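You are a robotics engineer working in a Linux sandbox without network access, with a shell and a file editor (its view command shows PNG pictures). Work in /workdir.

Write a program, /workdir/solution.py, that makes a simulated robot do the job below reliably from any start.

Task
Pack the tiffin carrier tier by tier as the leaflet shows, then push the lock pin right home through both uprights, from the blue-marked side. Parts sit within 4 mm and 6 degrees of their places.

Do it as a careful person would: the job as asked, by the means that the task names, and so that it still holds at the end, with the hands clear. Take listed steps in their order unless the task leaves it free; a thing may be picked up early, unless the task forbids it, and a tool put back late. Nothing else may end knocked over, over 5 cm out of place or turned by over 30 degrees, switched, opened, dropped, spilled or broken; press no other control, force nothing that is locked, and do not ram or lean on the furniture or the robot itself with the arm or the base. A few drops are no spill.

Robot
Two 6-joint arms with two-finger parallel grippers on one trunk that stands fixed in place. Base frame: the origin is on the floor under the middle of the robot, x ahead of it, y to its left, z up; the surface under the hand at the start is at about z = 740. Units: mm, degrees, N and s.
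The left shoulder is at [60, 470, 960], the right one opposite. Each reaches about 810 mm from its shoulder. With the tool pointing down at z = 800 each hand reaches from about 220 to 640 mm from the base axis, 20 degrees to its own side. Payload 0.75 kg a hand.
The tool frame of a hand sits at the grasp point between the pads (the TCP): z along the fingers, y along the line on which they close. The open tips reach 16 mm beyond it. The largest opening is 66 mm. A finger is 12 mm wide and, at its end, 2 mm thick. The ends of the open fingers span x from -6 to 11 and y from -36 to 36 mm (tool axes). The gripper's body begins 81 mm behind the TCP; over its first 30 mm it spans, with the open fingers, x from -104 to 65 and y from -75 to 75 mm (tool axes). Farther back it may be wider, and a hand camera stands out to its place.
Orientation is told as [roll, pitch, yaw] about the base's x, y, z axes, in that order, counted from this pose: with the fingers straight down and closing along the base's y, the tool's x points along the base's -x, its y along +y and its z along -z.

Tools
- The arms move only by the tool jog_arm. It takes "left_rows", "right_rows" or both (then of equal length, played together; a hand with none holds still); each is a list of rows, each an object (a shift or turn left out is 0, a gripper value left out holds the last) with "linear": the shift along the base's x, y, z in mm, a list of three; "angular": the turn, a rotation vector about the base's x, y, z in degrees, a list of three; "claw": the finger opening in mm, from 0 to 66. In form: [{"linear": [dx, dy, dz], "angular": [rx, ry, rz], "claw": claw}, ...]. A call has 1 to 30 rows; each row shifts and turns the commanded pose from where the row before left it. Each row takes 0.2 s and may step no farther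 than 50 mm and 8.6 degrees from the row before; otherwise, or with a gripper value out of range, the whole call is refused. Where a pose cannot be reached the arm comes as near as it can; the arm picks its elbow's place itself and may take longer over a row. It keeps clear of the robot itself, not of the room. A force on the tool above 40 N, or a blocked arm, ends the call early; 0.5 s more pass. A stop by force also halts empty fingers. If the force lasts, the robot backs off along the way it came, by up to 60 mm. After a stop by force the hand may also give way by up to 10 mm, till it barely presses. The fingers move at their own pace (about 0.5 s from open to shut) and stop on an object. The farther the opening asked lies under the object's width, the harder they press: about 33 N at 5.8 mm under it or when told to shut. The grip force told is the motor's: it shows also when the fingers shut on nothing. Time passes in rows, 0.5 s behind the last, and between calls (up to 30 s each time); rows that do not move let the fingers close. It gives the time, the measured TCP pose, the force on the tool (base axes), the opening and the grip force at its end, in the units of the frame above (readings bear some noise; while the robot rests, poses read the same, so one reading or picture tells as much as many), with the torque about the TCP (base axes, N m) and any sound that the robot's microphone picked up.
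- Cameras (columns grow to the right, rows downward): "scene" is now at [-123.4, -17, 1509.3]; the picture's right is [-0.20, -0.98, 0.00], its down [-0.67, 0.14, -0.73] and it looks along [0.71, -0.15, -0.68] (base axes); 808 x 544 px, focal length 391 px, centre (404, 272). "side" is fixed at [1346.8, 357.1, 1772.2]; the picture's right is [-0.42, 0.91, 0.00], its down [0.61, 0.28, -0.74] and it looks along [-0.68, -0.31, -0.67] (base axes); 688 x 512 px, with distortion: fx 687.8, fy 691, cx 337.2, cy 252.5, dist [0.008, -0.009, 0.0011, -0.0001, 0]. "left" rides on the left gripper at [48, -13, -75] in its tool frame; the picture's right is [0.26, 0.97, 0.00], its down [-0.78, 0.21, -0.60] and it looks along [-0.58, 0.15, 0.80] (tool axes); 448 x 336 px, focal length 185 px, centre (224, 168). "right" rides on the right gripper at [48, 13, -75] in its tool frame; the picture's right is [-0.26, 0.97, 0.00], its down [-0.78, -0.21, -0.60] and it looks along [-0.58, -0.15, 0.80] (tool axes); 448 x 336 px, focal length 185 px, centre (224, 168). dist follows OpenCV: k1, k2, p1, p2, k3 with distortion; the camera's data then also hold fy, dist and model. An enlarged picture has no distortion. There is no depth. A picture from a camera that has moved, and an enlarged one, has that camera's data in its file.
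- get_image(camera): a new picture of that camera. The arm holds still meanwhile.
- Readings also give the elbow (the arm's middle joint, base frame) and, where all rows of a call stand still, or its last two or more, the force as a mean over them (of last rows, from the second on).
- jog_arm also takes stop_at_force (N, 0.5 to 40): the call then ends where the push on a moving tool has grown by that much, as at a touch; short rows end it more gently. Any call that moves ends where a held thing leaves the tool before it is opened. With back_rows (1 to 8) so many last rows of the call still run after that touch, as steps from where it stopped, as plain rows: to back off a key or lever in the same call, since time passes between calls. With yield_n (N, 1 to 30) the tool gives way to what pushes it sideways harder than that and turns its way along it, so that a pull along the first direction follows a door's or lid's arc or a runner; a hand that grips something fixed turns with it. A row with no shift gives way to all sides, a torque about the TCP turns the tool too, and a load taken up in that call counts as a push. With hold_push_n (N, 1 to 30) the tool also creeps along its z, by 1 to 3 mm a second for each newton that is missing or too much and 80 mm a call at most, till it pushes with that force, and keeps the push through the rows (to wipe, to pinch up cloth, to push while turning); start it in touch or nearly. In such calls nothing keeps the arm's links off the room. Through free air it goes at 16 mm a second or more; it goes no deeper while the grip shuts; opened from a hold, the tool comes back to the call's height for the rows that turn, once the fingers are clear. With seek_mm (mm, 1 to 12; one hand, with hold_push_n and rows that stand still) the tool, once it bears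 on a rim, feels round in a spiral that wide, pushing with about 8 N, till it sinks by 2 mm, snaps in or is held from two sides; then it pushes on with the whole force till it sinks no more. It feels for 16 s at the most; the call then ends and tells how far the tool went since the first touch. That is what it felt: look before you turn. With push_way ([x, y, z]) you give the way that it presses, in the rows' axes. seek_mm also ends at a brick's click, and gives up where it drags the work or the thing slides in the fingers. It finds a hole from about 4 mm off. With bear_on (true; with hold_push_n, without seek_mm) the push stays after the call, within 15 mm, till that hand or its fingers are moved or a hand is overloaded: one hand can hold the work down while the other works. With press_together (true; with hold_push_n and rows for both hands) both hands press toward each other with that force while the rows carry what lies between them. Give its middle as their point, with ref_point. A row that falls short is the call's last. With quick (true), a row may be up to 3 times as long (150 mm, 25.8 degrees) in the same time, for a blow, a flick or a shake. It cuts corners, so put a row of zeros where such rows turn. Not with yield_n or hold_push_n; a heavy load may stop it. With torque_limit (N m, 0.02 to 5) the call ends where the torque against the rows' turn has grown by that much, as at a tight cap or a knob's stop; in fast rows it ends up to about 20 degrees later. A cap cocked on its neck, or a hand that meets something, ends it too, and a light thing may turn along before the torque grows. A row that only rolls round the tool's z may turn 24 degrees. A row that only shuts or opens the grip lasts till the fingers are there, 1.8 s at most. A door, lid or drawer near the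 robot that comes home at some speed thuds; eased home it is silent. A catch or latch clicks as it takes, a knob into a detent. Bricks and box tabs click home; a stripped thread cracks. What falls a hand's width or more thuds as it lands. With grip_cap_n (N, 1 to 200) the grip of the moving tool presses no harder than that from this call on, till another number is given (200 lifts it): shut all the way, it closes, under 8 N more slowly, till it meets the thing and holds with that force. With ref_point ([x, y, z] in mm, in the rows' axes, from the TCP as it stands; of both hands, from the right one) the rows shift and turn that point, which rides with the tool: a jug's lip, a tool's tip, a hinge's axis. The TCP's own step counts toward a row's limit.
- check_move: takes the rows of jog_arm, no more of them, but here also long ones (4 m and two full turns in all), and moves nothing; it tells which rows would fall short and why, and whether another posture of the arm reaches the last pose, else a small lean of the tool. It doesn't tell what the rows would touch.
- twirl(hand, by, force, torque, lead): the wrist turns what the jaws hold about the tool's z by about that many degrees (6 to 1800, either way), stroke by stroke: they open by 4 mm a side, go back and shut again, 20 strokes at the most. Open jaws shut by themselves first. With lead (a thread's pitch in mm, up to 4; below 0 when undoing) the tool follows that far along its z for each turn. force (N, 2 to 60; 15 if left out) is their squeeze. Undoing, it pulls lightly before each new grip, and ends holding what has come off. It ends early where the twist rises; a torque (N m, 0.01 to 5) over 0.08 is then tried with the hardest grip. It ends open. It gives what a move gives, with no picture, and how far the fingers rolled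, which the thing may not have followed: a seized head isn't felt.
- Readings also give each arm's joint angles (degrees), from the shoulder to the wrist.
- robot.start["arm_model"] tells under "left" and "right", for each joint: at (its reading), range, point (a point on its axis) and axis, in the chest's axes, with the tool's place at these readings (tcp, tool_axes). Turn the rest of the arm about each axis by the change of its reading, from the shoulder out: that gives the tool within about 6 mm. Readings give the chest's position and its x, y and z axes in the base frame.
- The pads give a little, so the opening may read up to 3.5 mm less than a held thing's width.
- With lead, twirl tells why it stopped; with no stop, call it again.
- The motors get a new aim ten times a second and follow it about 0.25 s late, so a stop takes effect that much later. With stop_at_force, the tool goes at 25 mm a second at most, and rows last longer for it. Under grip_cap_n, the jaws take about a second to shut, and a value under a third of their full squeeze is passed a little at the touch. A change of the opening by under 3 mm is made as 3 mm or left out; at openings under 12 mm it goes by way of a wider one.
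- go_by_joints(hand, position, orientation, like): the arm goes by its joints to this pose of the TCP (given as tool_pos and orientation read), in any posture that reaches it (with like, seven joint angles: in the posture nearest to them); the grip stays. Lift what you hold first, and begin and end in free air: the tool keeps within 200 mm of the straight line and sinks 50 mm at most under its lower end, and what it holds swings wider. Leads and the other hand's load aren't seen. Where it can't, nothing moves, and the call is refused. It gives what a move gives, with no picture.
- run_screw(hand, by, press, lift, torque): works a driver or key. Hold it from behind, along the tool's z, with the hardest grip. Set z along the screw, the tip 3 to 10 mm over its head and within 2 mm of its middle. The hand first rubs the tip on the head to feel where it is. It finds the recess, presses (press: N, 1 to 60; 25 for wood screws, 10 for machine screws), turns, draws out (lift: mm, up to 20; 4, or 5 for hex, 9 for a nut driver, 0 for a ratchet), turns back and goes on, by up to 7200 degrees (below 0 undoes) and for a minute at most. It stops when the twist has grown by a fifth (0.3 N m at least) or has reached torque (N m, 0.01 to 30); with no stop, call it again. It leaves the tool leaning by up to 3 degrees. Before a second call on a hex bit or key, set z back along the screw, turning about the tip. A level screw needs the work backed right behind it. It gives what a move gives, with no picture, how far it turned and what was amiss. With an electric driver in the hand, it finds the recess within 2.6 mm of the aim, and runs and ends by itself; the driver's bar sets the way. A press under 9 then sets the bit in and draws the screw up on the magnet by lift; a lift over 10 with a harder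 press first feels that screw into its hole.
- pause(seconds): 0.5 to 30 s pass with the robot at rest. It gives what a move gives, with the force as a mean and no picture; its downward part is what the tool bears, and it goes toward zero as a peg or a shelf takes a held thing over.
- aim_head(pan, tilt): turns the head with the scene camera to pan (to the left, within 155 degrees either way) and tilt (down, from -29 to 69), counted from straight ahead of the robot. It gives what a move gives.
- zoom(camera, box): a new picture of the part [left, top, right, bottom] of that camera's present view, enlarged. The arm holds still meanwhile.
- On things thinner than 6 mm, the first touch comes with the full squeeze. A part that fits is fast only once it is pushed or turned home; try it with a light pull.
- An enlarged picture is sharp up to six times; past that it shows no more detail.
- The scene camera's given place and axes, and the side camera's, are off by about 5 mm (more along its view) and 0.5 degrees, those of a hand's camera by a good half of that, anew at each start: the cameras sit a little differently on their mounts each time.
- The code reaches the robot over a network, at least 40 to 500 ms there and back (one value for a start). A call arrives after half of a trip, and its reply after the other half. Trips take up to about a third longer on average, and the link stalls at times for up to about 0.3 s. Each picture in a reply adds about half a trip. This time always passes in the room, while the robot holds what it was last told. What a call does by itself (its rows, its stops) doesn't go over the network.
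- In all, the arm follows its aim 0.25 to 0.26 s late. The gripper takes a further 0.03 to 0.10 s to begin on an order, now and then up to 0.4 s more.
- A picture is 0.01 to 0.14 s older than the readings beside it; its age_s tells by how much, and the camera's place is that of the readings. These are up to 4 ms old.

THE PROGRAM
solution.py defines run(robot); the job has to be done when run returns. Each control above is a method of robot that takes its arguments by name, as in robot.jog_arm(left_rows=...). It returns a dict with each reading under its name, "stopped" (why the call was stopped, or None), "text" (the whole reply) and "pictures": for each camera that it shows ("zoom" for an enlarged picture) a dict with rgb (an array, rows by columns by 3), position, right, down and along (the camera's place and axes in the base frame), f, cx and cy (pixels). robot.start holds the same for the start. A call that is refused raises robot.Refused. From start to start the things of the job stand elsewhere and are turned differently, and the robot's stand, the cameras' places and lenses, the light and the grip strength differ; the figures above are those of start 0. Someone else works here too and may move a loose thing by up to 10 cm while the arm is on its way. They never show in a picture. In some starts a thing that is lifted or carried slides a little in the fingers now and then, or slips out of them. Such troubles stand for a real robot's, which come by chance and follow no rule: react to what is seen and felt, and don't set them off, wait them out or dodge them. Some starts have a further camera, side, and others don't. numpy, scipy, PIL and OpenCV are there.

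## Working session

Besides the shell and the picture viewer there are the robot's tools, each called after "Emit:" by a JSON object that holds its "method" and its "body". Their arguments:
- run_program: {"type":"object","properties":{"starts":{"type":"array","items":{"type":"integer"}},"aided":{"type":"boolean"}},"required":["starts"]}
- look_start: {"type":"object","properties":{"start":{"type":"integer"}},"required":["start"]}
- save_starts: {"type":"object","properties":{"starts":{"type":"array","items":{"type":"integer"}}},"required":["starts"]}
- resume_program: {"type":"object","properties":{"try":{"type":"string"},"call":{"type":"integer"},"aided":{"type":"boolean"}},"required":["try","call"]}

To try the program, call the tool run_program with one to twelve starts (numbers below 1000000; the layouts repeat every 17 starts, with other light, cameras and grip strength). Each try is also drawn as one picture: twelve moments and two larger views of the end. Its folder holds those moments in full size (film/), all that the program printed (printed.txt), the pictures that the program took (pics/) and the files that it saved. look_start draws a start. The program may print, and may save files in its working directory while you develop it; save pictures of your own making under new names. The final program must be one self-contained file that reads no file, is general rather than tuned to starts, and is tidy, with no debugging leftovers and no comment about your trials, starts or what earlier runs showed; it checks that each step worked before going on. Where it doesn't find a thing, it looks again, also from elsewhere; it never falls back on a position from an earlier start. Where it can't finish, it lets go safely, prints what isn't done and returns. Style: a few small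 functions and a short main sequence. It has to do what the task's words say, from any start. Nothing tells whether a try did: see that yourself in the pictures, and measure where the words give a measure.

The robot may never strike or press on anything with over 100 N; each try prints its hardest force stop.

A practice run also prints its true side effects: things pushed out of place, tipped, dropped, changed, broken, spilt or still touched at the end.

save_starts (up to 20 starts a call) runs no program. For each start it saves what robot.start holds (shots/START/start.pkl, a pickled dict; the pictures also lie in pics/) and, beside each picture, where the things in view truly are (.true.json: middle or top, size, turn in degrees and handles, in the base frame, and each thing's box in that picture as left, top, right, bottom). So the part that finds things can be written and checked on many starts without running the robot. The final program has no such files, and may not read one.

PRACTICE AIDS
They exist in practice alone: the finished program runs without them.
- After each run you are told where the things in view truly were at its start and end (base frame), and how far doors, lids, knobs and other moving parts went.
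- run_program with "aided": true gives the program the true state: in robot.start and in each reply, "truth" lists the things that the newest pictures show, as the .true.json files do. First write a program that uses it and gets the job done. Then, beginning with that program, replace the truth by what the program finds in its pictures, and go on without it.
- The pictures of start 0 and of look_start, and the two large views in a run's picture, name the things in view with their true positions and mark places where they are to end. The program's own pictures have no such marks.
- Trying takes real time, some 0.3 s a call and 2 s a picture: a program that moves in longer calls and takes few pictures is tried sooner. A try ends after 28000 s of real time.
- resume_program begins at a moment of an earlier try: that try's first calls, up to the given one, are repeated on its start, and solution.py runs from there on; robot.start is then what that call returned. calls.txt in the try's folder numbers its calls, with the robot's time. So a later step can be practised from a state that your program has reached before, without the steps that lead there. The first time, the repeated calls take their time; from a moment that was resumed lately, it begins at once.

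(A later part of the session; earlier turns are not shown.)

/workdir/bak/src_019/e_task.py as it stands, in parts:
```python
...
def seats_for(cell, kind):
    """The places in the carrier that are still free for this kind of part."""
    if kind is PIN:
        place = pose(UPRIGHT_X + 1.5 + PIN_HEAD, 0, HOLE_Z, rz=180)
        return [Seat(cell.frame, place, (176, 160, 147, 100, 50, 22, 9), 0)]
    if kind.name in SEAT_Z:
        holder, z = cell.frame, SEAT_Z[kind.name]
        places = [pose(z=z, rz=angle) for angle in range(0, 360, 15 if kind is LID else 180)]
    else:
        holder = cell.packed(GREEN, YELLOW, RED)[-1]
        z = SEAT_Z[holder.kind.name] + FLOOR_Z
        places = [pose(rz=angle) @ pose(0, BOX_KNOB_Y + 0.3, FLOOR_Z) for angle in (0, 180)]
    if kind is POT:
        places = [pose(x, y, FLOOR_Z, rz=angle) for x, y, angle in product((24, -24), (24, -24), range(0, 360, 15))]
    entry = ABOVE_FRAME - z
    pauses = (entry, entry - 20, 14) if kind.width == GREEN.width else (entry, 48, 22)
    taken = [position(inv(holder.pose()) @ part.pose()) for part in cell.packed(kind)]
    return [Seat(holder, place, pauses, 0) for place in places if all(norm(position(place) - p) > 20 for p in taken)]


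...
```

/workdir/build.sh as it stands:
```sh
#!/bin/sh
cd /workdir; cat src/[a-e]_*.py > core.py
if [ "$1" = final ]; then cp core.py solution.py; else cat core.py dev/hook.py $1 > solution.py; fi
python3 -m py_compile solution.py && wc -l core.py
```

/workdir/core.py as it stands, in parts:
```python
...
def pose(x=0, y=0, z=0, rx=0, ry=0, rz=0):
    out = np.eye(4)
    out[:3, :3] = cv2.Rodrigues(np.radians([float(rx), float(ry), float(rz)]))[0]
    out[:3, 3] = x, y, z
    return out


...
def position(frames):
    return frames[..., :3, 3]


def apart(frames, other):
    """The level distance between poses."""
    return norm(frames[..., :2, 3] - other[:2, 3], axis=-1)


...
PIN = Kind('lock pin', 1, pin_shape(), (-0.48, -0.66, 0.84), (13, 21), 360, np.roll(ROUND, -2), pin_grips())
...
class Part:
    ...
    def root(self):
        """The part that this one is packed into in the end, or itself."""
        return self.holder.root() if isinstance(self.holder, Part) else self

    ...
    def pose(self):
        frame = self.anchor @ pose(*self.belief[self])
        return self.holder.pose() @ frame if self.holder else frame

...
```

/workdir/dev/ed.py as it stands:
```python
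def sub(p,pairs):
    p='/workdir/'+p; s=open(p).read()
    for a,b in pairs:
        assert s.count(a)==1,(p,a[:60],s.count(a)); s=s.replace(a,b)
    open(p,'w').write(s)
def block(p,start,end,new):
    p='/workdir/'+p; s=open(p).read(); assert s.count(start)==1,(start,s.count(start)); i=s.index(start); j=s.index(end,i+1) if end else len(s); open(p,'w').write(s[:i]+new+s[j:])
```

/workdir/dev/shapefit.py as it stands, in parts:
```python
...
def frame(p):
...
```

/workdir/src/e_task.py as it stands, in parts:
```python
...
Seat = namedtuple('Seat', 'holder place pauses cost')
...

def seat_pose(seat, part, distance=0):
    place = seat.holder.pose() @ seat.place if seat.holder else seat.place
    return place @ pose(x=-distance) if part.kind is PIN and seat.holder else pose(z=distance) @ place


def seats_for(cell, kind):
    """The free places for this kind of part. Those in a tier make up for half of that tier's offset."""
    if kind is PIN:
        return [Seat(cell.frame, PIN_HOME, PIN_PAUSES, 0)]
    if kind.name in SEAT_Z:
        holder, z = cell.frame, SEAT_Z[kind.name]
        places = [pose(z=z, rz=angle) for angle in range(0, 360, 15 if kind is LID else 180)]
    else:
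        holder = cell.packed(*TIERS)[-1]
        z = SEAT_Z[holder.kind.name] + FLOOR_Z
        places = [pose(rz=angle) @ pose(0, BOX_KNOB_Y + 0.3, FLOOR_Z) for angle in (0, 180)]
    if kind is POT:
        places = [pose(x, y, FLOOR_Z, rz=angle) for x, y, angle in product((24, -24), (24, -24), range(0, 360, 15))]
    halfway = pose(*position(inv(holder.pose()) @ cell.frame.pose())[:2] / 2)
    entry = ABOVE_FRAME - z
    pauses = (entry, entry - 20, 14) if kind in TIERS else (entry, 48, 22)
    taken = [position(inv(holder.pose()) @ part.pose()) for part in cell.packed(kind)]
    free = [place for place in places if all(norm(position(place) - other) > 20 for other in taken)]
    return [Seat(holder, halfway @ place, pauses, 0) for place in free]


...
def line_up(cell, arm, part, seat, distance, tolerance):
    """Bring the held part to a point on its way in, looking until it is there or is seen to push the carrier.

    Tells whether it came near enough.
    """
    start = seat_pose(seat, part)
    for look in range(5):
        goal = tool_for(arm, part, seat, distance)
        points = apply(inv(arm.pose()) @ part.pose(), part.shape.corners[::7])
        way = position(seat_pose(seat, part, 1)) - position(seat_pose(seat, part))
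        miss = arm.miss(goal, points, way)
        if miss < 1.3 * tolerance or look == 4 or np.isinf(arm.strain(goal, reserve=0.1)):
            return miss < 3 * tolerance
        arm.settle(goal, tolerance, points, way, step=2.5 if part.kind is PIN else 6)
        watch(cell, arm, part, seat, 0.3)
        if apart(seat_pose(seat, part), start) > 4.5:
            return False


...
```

```bash
cd /workdir && cat src/c_arm.py src/d_cell.py
```

```text
# ----------------------------------------------------------- arms and cameras

UPPER_ARM, FOREARM, WRIST = np.array([59.55, 0, 300]), 300.0, 199.7
FRICTION, FRICTION_PER_SAG = np.array([0.33, 0.42, 0.36, 0.15, 0.15, 0.35]), np.array([0, 0.28, 0.18, 0, 0, 0])
FLEX = np.array([1.2, 1.2, 1.2, 0.3, 0.3, 0.3])


def links(shoulder, joints):
    """The frames of the upper arm, forearm and wrist, and of the tool."""
    upper = pose(*shoulder, rz=joints[0]) @ pose(ry=joints[1])
    fore = upper @ pose(*UPPER_ARM, ry=joints[2] - 90)
    wrist = fore @ pose(FOREARM, rx=joints[3]) @ pose(ry=joints[4])
    return upper, fore, wrist, wrist @ pose(rx=joints[5]) @ pose(WRIST, ry=90)


def joints_for(shoulder, tools):
    """The joint angles for one tool pose or many; not a number where out of reach."""
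    x, y, z = np.moveaxis(tools[..., :3, 3] - WRIST * tools[..., :3, 2] - shoulder, -1, 0)
    upper = norm(UPPER_ARM)
    with np.errstate(invalid='ignore'):
        bend = np.arccos((x * x + y * y + z * z - upper ** 2 - FOREARM ** 2) / (2 * upper * FOREARM))
    rise = np.arctan2(z, np.hypot(x, y)) + np.arctan2(FOREARM * np.sin(bend), upper + FOREARM * np.cos(bend))
    swing, pitch, kink = np.arctan2(y, x), bend - rise, np.arctan2(UPPER_ARM[0], UPPER_ARM[2])
    fore = Rotation.from_euler('ZY', np.nan_to_num(np.stack([swing, pitch], -1)).reshape(-1, 2)).as_matrix()
    hand = np.swapaxes(fore.reshape(tools[..., :3, :3].shape), -1, -2) @ tools[..., :3, :3]
    return np.degrees(np.stack([swing, np.pi / 2 - kink - rise, bend + kink,
                                np.arctan2(hand[..., 1, 2], -hand[..., 2, 2]),
                                np.arccos(np.clip(hand[..., 0, 2], -1, 1)),
                                np.arctan2(hand[..., 0, 1], -hand[..., 0, 0])], -1))


def strain(joints, reserve=1.0):
    """How awkward a posture is; infinite near the joints' limits, a stretched elbow or a straight wrist."""
    low = np.array([-120, -80, 20, -110, 7, -173]) + reserve * np.array([0, 0, 14, 20, 15, 8])
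    high = np.array([120, 70.5, 160, 110, 124, 173]) - reserve * np.array([0, 5.5, 10, 20, 6, 8])
    _, _, elbow, fore, _, roll = np.moveaxis(joints, -1, 0)
    cost = (np.maximum(60 - elbow, 0) / 15) ** 2 + (fore / 45) ** 2 + (roll / 160) ** 4
    return np.where(((joints > low) & (joints < high)).all(-1), cost, np.inf)


class Camera:
    """The head camera, or the one that rides on an arm."""

    def __init__(self, name, robot, belief, arm=None):
        self.name, self.robot, self.belief, self.arm = name, robot, belief, arm
        data = robot.get_image(camera=name)['pictures'][name]
        self.lens = Picture(data)
        self.mount = inv(arm.reading) @ camera_pose(data) if arm else camera_pose(data)
        belief.reset(self, (2, 2, 3, 0.25, 0.25, 0.25) if arm else (4, 4, 7, 0.4, 0.4, 0.4))

    def pose(self):
        frame = self.mount @ pose(*self.belief[self])
        return self.arm.pose() @ frame if self.arm else frame

    def keys(self):
        return [self] + (self.arm.keys() if self.arm else [])

    def overview(self):
        return Picture(self.robot.get_image(camera=self.name)['pictures'][self.name])

    def zoom(self, low, high):
        """An enlarged picture that covers this box of pixels as far as it is in view."""
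        size = self.lens.size
        low, high = np.clip(low, 0, size), np.clip(high, 0, size)
        half = size / 2 * np.clip(((high - low) / size).max(), 1 / 6, 0.99)
        middle = np.clip((low + high) / 2, half, size - half)
        box = np.r_[middle - half, middle + half].round(2).tolist()
        return Picture(self.robot.zoom(camera=self.name, box=box)['pictures']['zoom'])


class Arm:
    """An arm that is aimed past its sag and friction. Its poses are true ones, as far as they are known."""

    def __init__(self, hand, robot, belief):
        self.hand, self.robot, self.belief = hand, robot, belief
        self.side = 1 if hand == 'left' else -1
        self.shoulder = np.array(robot.start['chest position']) + (60, 470 * self.side, 0)
        self.base, self.offsets, self.flex = self.keys()
        self.unlearn()
        self.read(robot.start)
        self.restart()
        self.camera = Camera(hand, robot, belief, self)
        self.calibrated, self.oriented, self.misses, self.origin, self.friction = False, False, [], None, FRICTION

    def keys(self):
        return [(self.hand, name) for name in ('base', 'offsets', 'flex')]

    def unlearn(self):
        """Know no more about the arm's errors than how large they may be."""
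        self.belief.reset(self.base, (4, 4, 4, 0.4, 0.4, 0.4))
        self.belief.reset(self.offsets, (0.6, 0.6, 0.7, 2.2, 2.2, 2.2))
        self.belief.reset(self.flex, FLEX)

    def read(self, reply):
        tool = pose(*reply[self.hand + '_tool_pos'])
        tool[:3, :3] = Rotation.from_euler('xyz', reply[self.hand + '_orientation'], degrees=True).as_matrix()
        self.reading, self.opening = tool @ DOWN, reply[self.hand + '_grip_width']
        slack = np.linspace(0, 1.5, 4)[:, None] * (self.shoulder - position(tool)) / 700
        options = joints_for(self.shoulder, poses(np.pad(slack, ((0, 0), (0, 3)))) @ self.reading)
        self.joints = options[np.isfinite(options).all(1).argmax()]

    def restart(self):
        """Take the robot's command to be the one that holds the arm where it is."""
        self.aim = links(self.shoulder, self.joints - self.sag(self.joints))[-1]
        self.way, self.trim = np.zeros(6), np.zeros(6)

    def sag(self, joints):
        upper, fore, wrist, tool = (frame[:3, :3] for frame in links(self.shoulder, joints))
        upper_load, fore_load, tool_load = np.cross([upper @ UPPER_ARM / 300, fore[:, 0], tool[:, 2]], (0, 0, -1))
        return np.array([0, upper[:, 1] @ (0.9 * upper_load + 0.62 * fore_load + 0.2 * tool_load),
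                         fore[:, 1] @ (0.55 * fore_load + 0.2 * tool_load),
                         0.5 * fore[:, 0] @ tool_load, 0.35 * wrist[:, 1] @ tool_load, 0])

    def stand(self):
        return pose(*self.shoulder) @ pose(*self.belief[self.base])

    def pose_at(self, joints):
        return self.stand() @ links(np.zeros(3), joints + self.belief[self.offsets])[-1] @ pose(*self.belief[self.flex])

    def pose(self):
        return self.pose_at(self.joints)

    def joints_at(self, tools):
        tools = inv(self.stand()) @ tools @ inv(pose(*self.belief[self.flex]))
        return joints_for(np.zeros(3), tools) - self.belief[self.offsets]

    def strain(self, tools, reserve=1.0):
        return strain(self.joints_at(tools), reserve)

    def within_reach(self, tool, reserve):
        """The tool pose, leaned towards the shoulder as far as need be."""
        x, y, _ = self.shoulder - position(tool)
        leans = poses(np.arange(40)[:, None] * np.array([0, 0, 0, -y, x, 0]) / np.hypot(x, y))
        leaned = pose(*position(tool)) @ leans @ pose(*-position(tool)) @ tool
        return leaned[np.isfinite(self.strain(leaned, reserve)).argmax()]

    def fingers(self):
        return hand_shape(round(self.opening), True)

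    def shapes(self):
        """The gripper and the forearm, each with its pose."""
        return [(hand_shape(round(self.opening)), self.pose()), (forearm_shape(), links(self.shoulder, self.joints)[1])]

    def send(self, rows):
        for first in range(0, len(rows), 30):
            reply = self.robot.jog_arm(**{self.hand + '_rows': rows[first:first + 30]})
            self.read(reply)
            if reply['stopped'] or 'short by' in reply['text']:
                self.read(self.robot.pause(seconds=0.5))
                self.restart()
                raise Trouble('the %s arm was stopped: %s' % (self.hand, reply['stopped'] or 'out of reach'))

    def follow(self, path, free=True):
        """Go through these postures, one to a row. In free air, learn from what is missed."""
        rows, last, start = [], self.joints, self.joints
        for joints in path:
            moved = abs(joints - last) > 0.06
            self.way, last = np.where(moved, np.sign(joints - last), self.way), np.where(moved, joints, last)
            sag = self.sag(joints)
            drag = self.way * (self.friction + FRICTION_PER_SAG * abs(sag))
            aim = links(self.shoulder, joints - sag + drag + self.trim)[-1]
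            step = (twist(self.aim, aim).reshape(2, 3) @ self.aim[:3, :3].T)
            count = int(max(norm(step, axis=1) / (48, 8.3))) + 1
            rows += [{'linear': (step[0] / count).tolist(), 'angular': (step[1] / count).tolist()}] * count
            self.aim = aim
        self.send(rows + [{}, {}])
        missed, short = free * (path[-1] - self.joints), len(path) < 10
        self.trim = np.clip(self.trim + (0.4 if short else 0.6) * missed, -2, 2)
        self.friction = np.clip(self.friction + 0.1 * short * missed * self.way, 0, 1.5)
        keep = np.exp(-norm(self.joints - start) / 60)
        self.belief.drift(self.flex, FLEX * np.sqrt(1 - keep ** 2), keep)

    def move(self, goal, step=10, free=True):
        """Take the tool straight to a pose; it leans where it could not get there otherwise.

        A short first step and a wait let joints that reverse catch up, or the tool would swerve.
        """
        fine = between(self.pose(), goal, 1.5)
        tools = [fine[0]] * 2 * (len(fine) > 2) + list(between(self.pose(), goal, step))
        path = self.joints_at(np.array([self.within_reach(tool, 0.2) for tool in tools]))
        if np.isinf(strain(path[-1], reserve=0)) or not np.isfinite(path).all():
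            raise Trouble('the %s arm cannot reach that far' % self.hand)
        self.follow(path, free)

    def miss(self, goal, points=np.zeros((1, 3)), way=np.zeros(3)):
        """How far these points of the tool frame are from their goal; along the way it counts little."""
        gaps = apply(self.pose(), points) - apply(goal, points)
        return norm(gaps - 0.65 * np.outer(gaps @ way, way), axis=1).max()

    def settle(self, goal, tolerance, points=np.zeros((1, 3)), way=np.zeros(3), step=8):
        for _ in range(4):
            if self.miss(goal, points, way) > tolerance:
                self.move(goal, step)

    def claw(self, opening):
        self.send([{'claw': float(opening)}, {}, {}])


def joint_path(start, end):
    """Postures a row apart, slowing down towards the end."""
    count = int(1.4 * (abs(end - start) / (3.5, 3, 4, 6, 6, 7)).max()) + 1
    return end + (start - end) * np.linspace(1, 0, count + 1)[1:, None] ** 1.4


# -------------------------------------------------------------------- looking

Attempt = namedtuple('Attempt', 'score fit pose spread')


class Cell:
    """The robot and all that it knows about the table."""

    def __init__(self, robot):
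        self.robot, self.belief = robot, Belief()
        self.arms = [Arm(hand, robot, self.belief) for hand in ('left', 'right')]
        robot.aim_head(pan=0, tilt=50)
        self.head = Camera('scene', robot, self.belief)
        self.stock = [Part(kind, self.belief) for kind in KINDS for _ in range(kind.count)]
        self.frame, self.fences, self.view, self.stale = self.stock[0], np.zeros((0, 3)), None, True
        self.refuted, self.first_view = [], None

    def known(self, *kinds):
        return [part for part in self.stock if part.root().known and any(part.kind is kind for kind in kinds or KINDS)]

    def loose(self, *kinds):
        return [part for part in self.known(*kinds) if not part.holder]

    def missing(self, kind):
        return [part for part in self.stock if part.kind is kind and not part.known]

    def packed(self, *kinds):
        return [part for kind in kinds for part in self.stock if part.kind is kind and part.root() is not part]

    def held(self, arm=None):
        return next((part for part in self.stock if part.holder in ([arm] if arm else self.arms)), None)

    def blockers(self, camera, part):
        shapes = [(other.shape, other.pose()) for other in self.known() if other is not part]
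        for arm in self.arms:
            shapes += [(arm.fingers(), arm.pose())] if arm is camera.arm else arm.shapes()
        return [(shape, inv(camera.pose()) @ place) for shape, place in shapes]

    def relation(self, camera, part):
        """The part's pose before the camera, and the keys that it depends on."""
        return lambda: inv(camera.pose()) @ part.pose(), camera.keys() + part.keys()

    def spread(self, camera, part):
        predict, keys = self.relation(camera, part)
        return self.belief.spread(predict, keys) + fit_floor(predict()) + 0.15 * np.eye(6)

    def picture(self, camera, parts):
        """An enlarged picture of wherever these parts may be."""
        pixels = []
        for part in parts:
            root = np.linalg.cholesky(self.spread(camera, part))
            frames = inv(camera.pose()) @ part.pose() @ poses(2.5 * np.r_[root.T, -root.T])
            pixels.append(camera.lens.project(apply(frames, part.shape.corners)).reshape(-1, 2))
        pixels = np.vstack(pixels)
        picture = camera.zoom(pixels.min(0) - 4, pixels.max(0) + 4)
        if camera.arm:
            picture.fingers = picture.outline(camera.arm.fingers(), inv(camera.pose()) @ camera.arm.pose())
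        return picture

    def fit(self, camera, picture, part, wider=0):
        spread = self.spread(camera, part) + np.diag(np.square(wider * part.freedom()))
        return fit_shape(picture, part.shape, inv(camera.pose()) @ part.pose(), spread, self.blockers(camera, part))

    def measure(self, camera, picture, part):
        """Update a part from a picture: True if it is seen, False if it is not there, None if hidden."""
        predict, keys = self.relation(camera, part)
        fit = self.fit(camera, picture, part)
        shown = fit.count
        if shown < 30:
            return None
        for wider in (6, 0, 9):
            if fit.score < GOOD_FIT:
                other = self.fit(camera, picture, part, wider)
                fit = other if (other.score - fit.score) * np.sqrt(other.count) > 0.2 * wider else fit
        change = twist(predict(), fit.pose)
        jumped = change @ solve(self.spread(camera, part), change) > 30
        if fit.score < (GOOD_FIT if jumped else FAIR_FIT):
            return False if shown >= 60 else None
        if jumped:
            part.root().loosen(6 + norm(change[:3]), 6 + norm(change[3:]))
        self.belief.update(predict, keys, fit)
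        return True

    def look(self, camera, *parts):
        picture = self.picture(camera, parts)
        return [self.measure(camera, picture, part) for part in parts]

    def calibrate(self, arm):
        """Find how a hand's camera sits, from its picture of the fingertips."""
        def predict():
            return inv(arm.camera.pose()) @ arm.pose()

        pixels = arm.camera.lens.project(apply(predict(), arm.fingers().points))
        picture = arm.camera.zoom(pixels.min(0) - 15, pixels.max(0) + 15)
        fit = fit_shape(picture, arm.fingers(), predict(), self.belief.spread(predict, [arm.camera]), [], solid=False)
        if fit.score > SURE_FIT:
            self.belief.update(predict, [arm.camera], fit)
            arm.calibrated = True

    def register(self, arm):
        """Measure the parts that a hand sees best, the thin frame last. Tells how many of them the head sees too."""
        def shown(part):
            frame = inv(arm.camera.pose()) @ part.pose()
            blockers = self.blockers(arm.camera, part) + [(part.shape, frame)]
            return len(visible(arm.camera.lens, part.shape, frame, blockers)[0])

        best = sorted(self.known(*KINDS[1:]), key=shown, reverse=True)[:3]
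        return sum(self.look(self.head, part) == [True] and self.look(arm.camera, part) == [True]
                   for part in best + self.known(FRAME) if shown(part) > 100)

    def attempt(self, camera, picture, part, start):
        """Fit a part from a guess. The score favours standing level and is zero for an unlikely fit."""
        tilted = lean(start) > 1
        spread = np.array([5, 5, 6, 5, 5, 4] if tilted else [5, 5, 0.2 if part.kind is FRAME else 4, 0.1, 0.1, 4])
        part.set(start, spread)
        fit = self.fit(camera, picture, part)
        found = camera.pose() @ fit.pose
        likely = fit.count >= (0.4 * len(part.shape.points) if camera.arm else 60) and abs(found - start)[2, 3] < 28
        part.lose()
        return Attempt(likely * (fit.score - 0.02 * tilted), fit, slid_to(found, camera.pose(), start[2, 3]), spread)

    def find(self, camera, part, places, rests=(0,)):
        """Try to find a part about one of these places on a line of sight: turned any way, tilted or fallen."""
        kind = part.kind
        middle = apply(inv(camera.pose()), places[-1:] + (0, 0, 0.4 * kind.shape.corners[:, 2].max()))[0]
        pixel, half = camera.lens.project(middle), 0.8 * (kind.shape.size + 40) * camera.lens.focal / middle[2]
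        picture = camera.zoom(pixel - half, pixel + half)
        attempts = [self.attempt(camera, picture, part, start) for place, rest in product(places, rests)
                    for start in sweep(picture, kind, camera.pose(), place, rest, self.blockers(camera, part))]
        for _ in range(3):
            attempts.sort(key=lambda attempt: -attempt.score)
            attempts += [self.attempt(camera, picture, part, best.pose) for best in attempts[:1]]
        best = max(attempts, key=lambda attempt: attempt.score, default=None)
        if not best or not self.credible(kind, best):
            return False
        place = best.pose if best.spread[3] > 1 else level(best.pose, best.pose[2, 3])
        part.set(place, best.spread * (2, 2, 1, 1, 1, 2))
        self.belief.update(*self.relation(camera, part), best.fit)
        if kind is FRAME:
            self.face_blue(camera, picture)
        return True

    def find_swung(self, part):
        """Try to find a held part that has swung far round between the pads."""
        arm, was = part.holder, part.pose()
        starts = arm.pose() @ poses(np.arange(-60, 61, 8)[:, None] * np.eye(6)[4]) @ inv(arm.pose()) @ was
        part.set(was, np.repeat((3, 20), 3), arm)
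        picture, fits = self.picture(self.head, [part]), []
        for start in starts:
            part.set(start, 3, arm)
            fits.append(self.fit(self.head, picture, part))
        best = max(fits, key=lambda fit: fit.score * (fit.count >= 60))
        found = best.count >= 60 and best.score > (GOOD_FIT + SURE_FIT) / 2
        part.set(self.head.pose() @ best.pose if found else was, 4, arm)
        return found and any([self.look(camera, part)[0] for camera in (self.head, arm.camera)])

    def credible(self, kind, find):
        """Whether a find is good enough and no known part. It takes more if it lies fallen or it was refuted before."""
        others = [other.pose() for other in self.known() if kind is not FRAME and other is not self.frame]
        nearest, second, *_ = sorted([apart(find.pose, other) for other in self.refuted] + [np.inf] * 2)
        refuted = nearest < 25 or second < 60
        needed = SURE_FIT if refuted else (GOOD_FIT + SURE_FIT) / 2 if lean(find.pose) > FALLEN_LEAN else GOOD_FIT
        return find.score > needed and all(norm(twist(find.pose, other)[:3]) > 15 for other in others)

    def forget(self, part, refuted):
        """Take a part as missing. Refuted means that it may never have been there."""
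        self.refuted += [part.pose()] * refuted
        part.lose()

    def face_blue(self, camera, picture):
        """Turn the frame's axes so that +x is the blue-marked side."""
        band = np.array([list(product([UPRIGHT_X], range(-6, 7, 2), range(140, 155, 2)))], float)
        blues = []
        for angle in (0, 180):
            points = apply(inv(camera.pose()) @ self.frame.pose() @ pose(rz=angle), band)
            red, _, blue = picture.sample(picture.rgb, points)[0].T
            blues.append(np.log((blue + 8) / (red + 8)).mean())
        if blues[1] > blues[0]:
            self.frame.set(self.frame.pose() @ pose(rz=180), 3 * self.frame.freedom())
            self.measure(camera, picture, self.frame)

    def places(self, camera, kind, spot, thorough):
        """Where a part may stand whose patch shows at that spot: on the table or, if thorough, on other things."""
        ray = position(camera.pose()) - spot
        rest = np.r_[spot[:2], TABLE + (0 if kind is FRAME else 5)]
        if not thorough:
            return rest[None]
        if kind is FRAME:
            return rest + np.outer((0, -30, -60, 30), ray * (1, 1, 0) / ray[2])
        top = 5 + (TIER_HEIGHT - 5) * len(self.packed(*TIERS))
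        stacked = rest + np.outer((max(top - 42, 0), top, 150), ray / ray[2])
        near = [place for place in stacked for frame in self.known(FRAME) if apart(pose(*place), frame.pose()) < 100]
        return np.array([rest, rest + 25 * ray / ray[2], *near])

    def find_all(self, camera, picture, kind, thorough=False):
        """Try the likeliest patches, coloured or strange; whether all parts of the kind are known then."""
        top = self.packed(*TIERS)[-1:] if kind is FRAME else []
        view = TableView(picture, camera.pose(), self.known(kind) if thorough else self.known())
        coloured = view.coloured(top[0].kind, top[0].pose()[2, 3] - TABLE) if top else view.coloured(kind, 0)
        handled = any(part.held_width for part in self.stock if part.kind is kind)
        strange = view.strange(kind, self.first_view) if kind.falls and handled and not thorough else ()
        for spots, rests, patience in ((strange, (0, *kind.falls), 4), (coloured, (0,), 6)):
            for spot in spots:
                if not self.missing(kind) or not patience:
                    break
                places = self.places(camera, kind, spot, thorough)
                patience -= not self.find(camera, self.missing(kind)[0], places, rests)
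        return not self.missing(kind)

    def survey(self):
        """Check the parts that lie loose, and look for those that are missing."""
        for part in self.loose():
            just_moved = part is self.frame and part.moves and not self.packed(GREEN)
            if just_moved or self.look(self.head, part) == [False]:
                self.find(self.head, part, part.foot()[None])
        picture = self.head.overview()
        for kind in filter(self.missing, KINDS):
            self.find_all(self.head, picture, kind)
        self.view = TableView(picture, self.head.pose(), self.known())
        self.first_view = self.first_view or self.view
        self.fences, self.stale = np.vstack([self.view.leaflet(), self.view.basket()]), False
```

```bash
cd /workdir && cat > /tmp/e1.py <<'EOF'
import sys; sys.path.insert(0,'dev')
from ed import sub
sub('src/e_task.py',[
('''def seat_pose(seat, part, distance=0):
    place = seat.holder.pose() @ seat.place if seat.holder else seat.place
    return place @ pose(x=-distance) if part.kind is PIN and seat.holder else pose(z=distance) @ place
''','''def seat_pose(seat, part, distance=0):
    """Where the part belongs, or so far before it. A seat in a tier makes up for half of that tier's offset."""
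    if not seat.holder:
        return pose(z=distance) @ seat.place
    holder = seat.holder.pose()
    place = pose(*position(seat.holder.root().pose() - holder)[:2] / 2) @ holder @ seat.place
    return place @ pose(x=-distance) if part.kind is PIN else pose(z=distance) @ place
'''),
('''    """The free places for this kind of part. Those in a tier make up for half of that tier's offset."""
''','''    """The free places for this kind of part."""
'''),
('''    halfway = pose(*position(inv(holder.pose()) @ cell.frame.pose())[:2] / 2)
''',''),
('Seat(holder, halfway @ place, pauses, 0)','Seat(holder, place, pauses, 0)'),
('''    start = seat_pose(seat, part)
    for look in range(5):''','''    start = seat.holder.pose() @ seat.place
    for look in range(5):'''),
('if apart(seat_pose(seat, part), start) > 4.5:','if apart(seat.holder.pose() @ seat.place, start) > 4.5:'),
])
EOF
python3 /tmp/e1.py && ./build.sh && diff -r bak/src_043 src
```

```text
1822 core.py
diff -r bak/src_043/e_task.py src/e_task.py
17,18c17,22
<     place = seat.holder.pose() @ seat.place if seat.holder else seat.place
<     return place @ pose(x=-distance) if part.kind is PIN and seat.holder else pose(z=distance) @ place
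---
>     """Where the part belongs, or so far before it. A seat in a tier makes up for half of that tier's offset."""
>     if not seat.holder:
>         return pose(z=distance) @ seat.place
>     holder = seat.holder.pose()
>     place = pose(*position(seat.holder.root().pose() - holder)[:2] / 2) @ holder @ seat.place
>     return place @ pose(x=-distance) if part.kind is PIN else pose(z=distance) @ place
22c26
<     """The free places for this kind of part. Those in a tier make up for half of that tier's offset."""
---
>     """The free places for this kind of part."""
34d37
<     halfway = pose(*position(inv(holder.pose()) @ cell.frame.pose())[:2] / 2)
39c42
<     return [Seat(holder, halfway @ place, pauses, 0) for place in free]
---
>     return [Seat(holder, place, pauses, 0) for place in free]
412c415
<     start = seat_pose(seat, part)
---
>     start = seat.holder.pose() @ seat.place
422c425
<         if apart(seat_pose(seat, part), start) > 4.5:
---
>         if apart(seat.holder.pose() @ seat.place, start) > 4.5:
```

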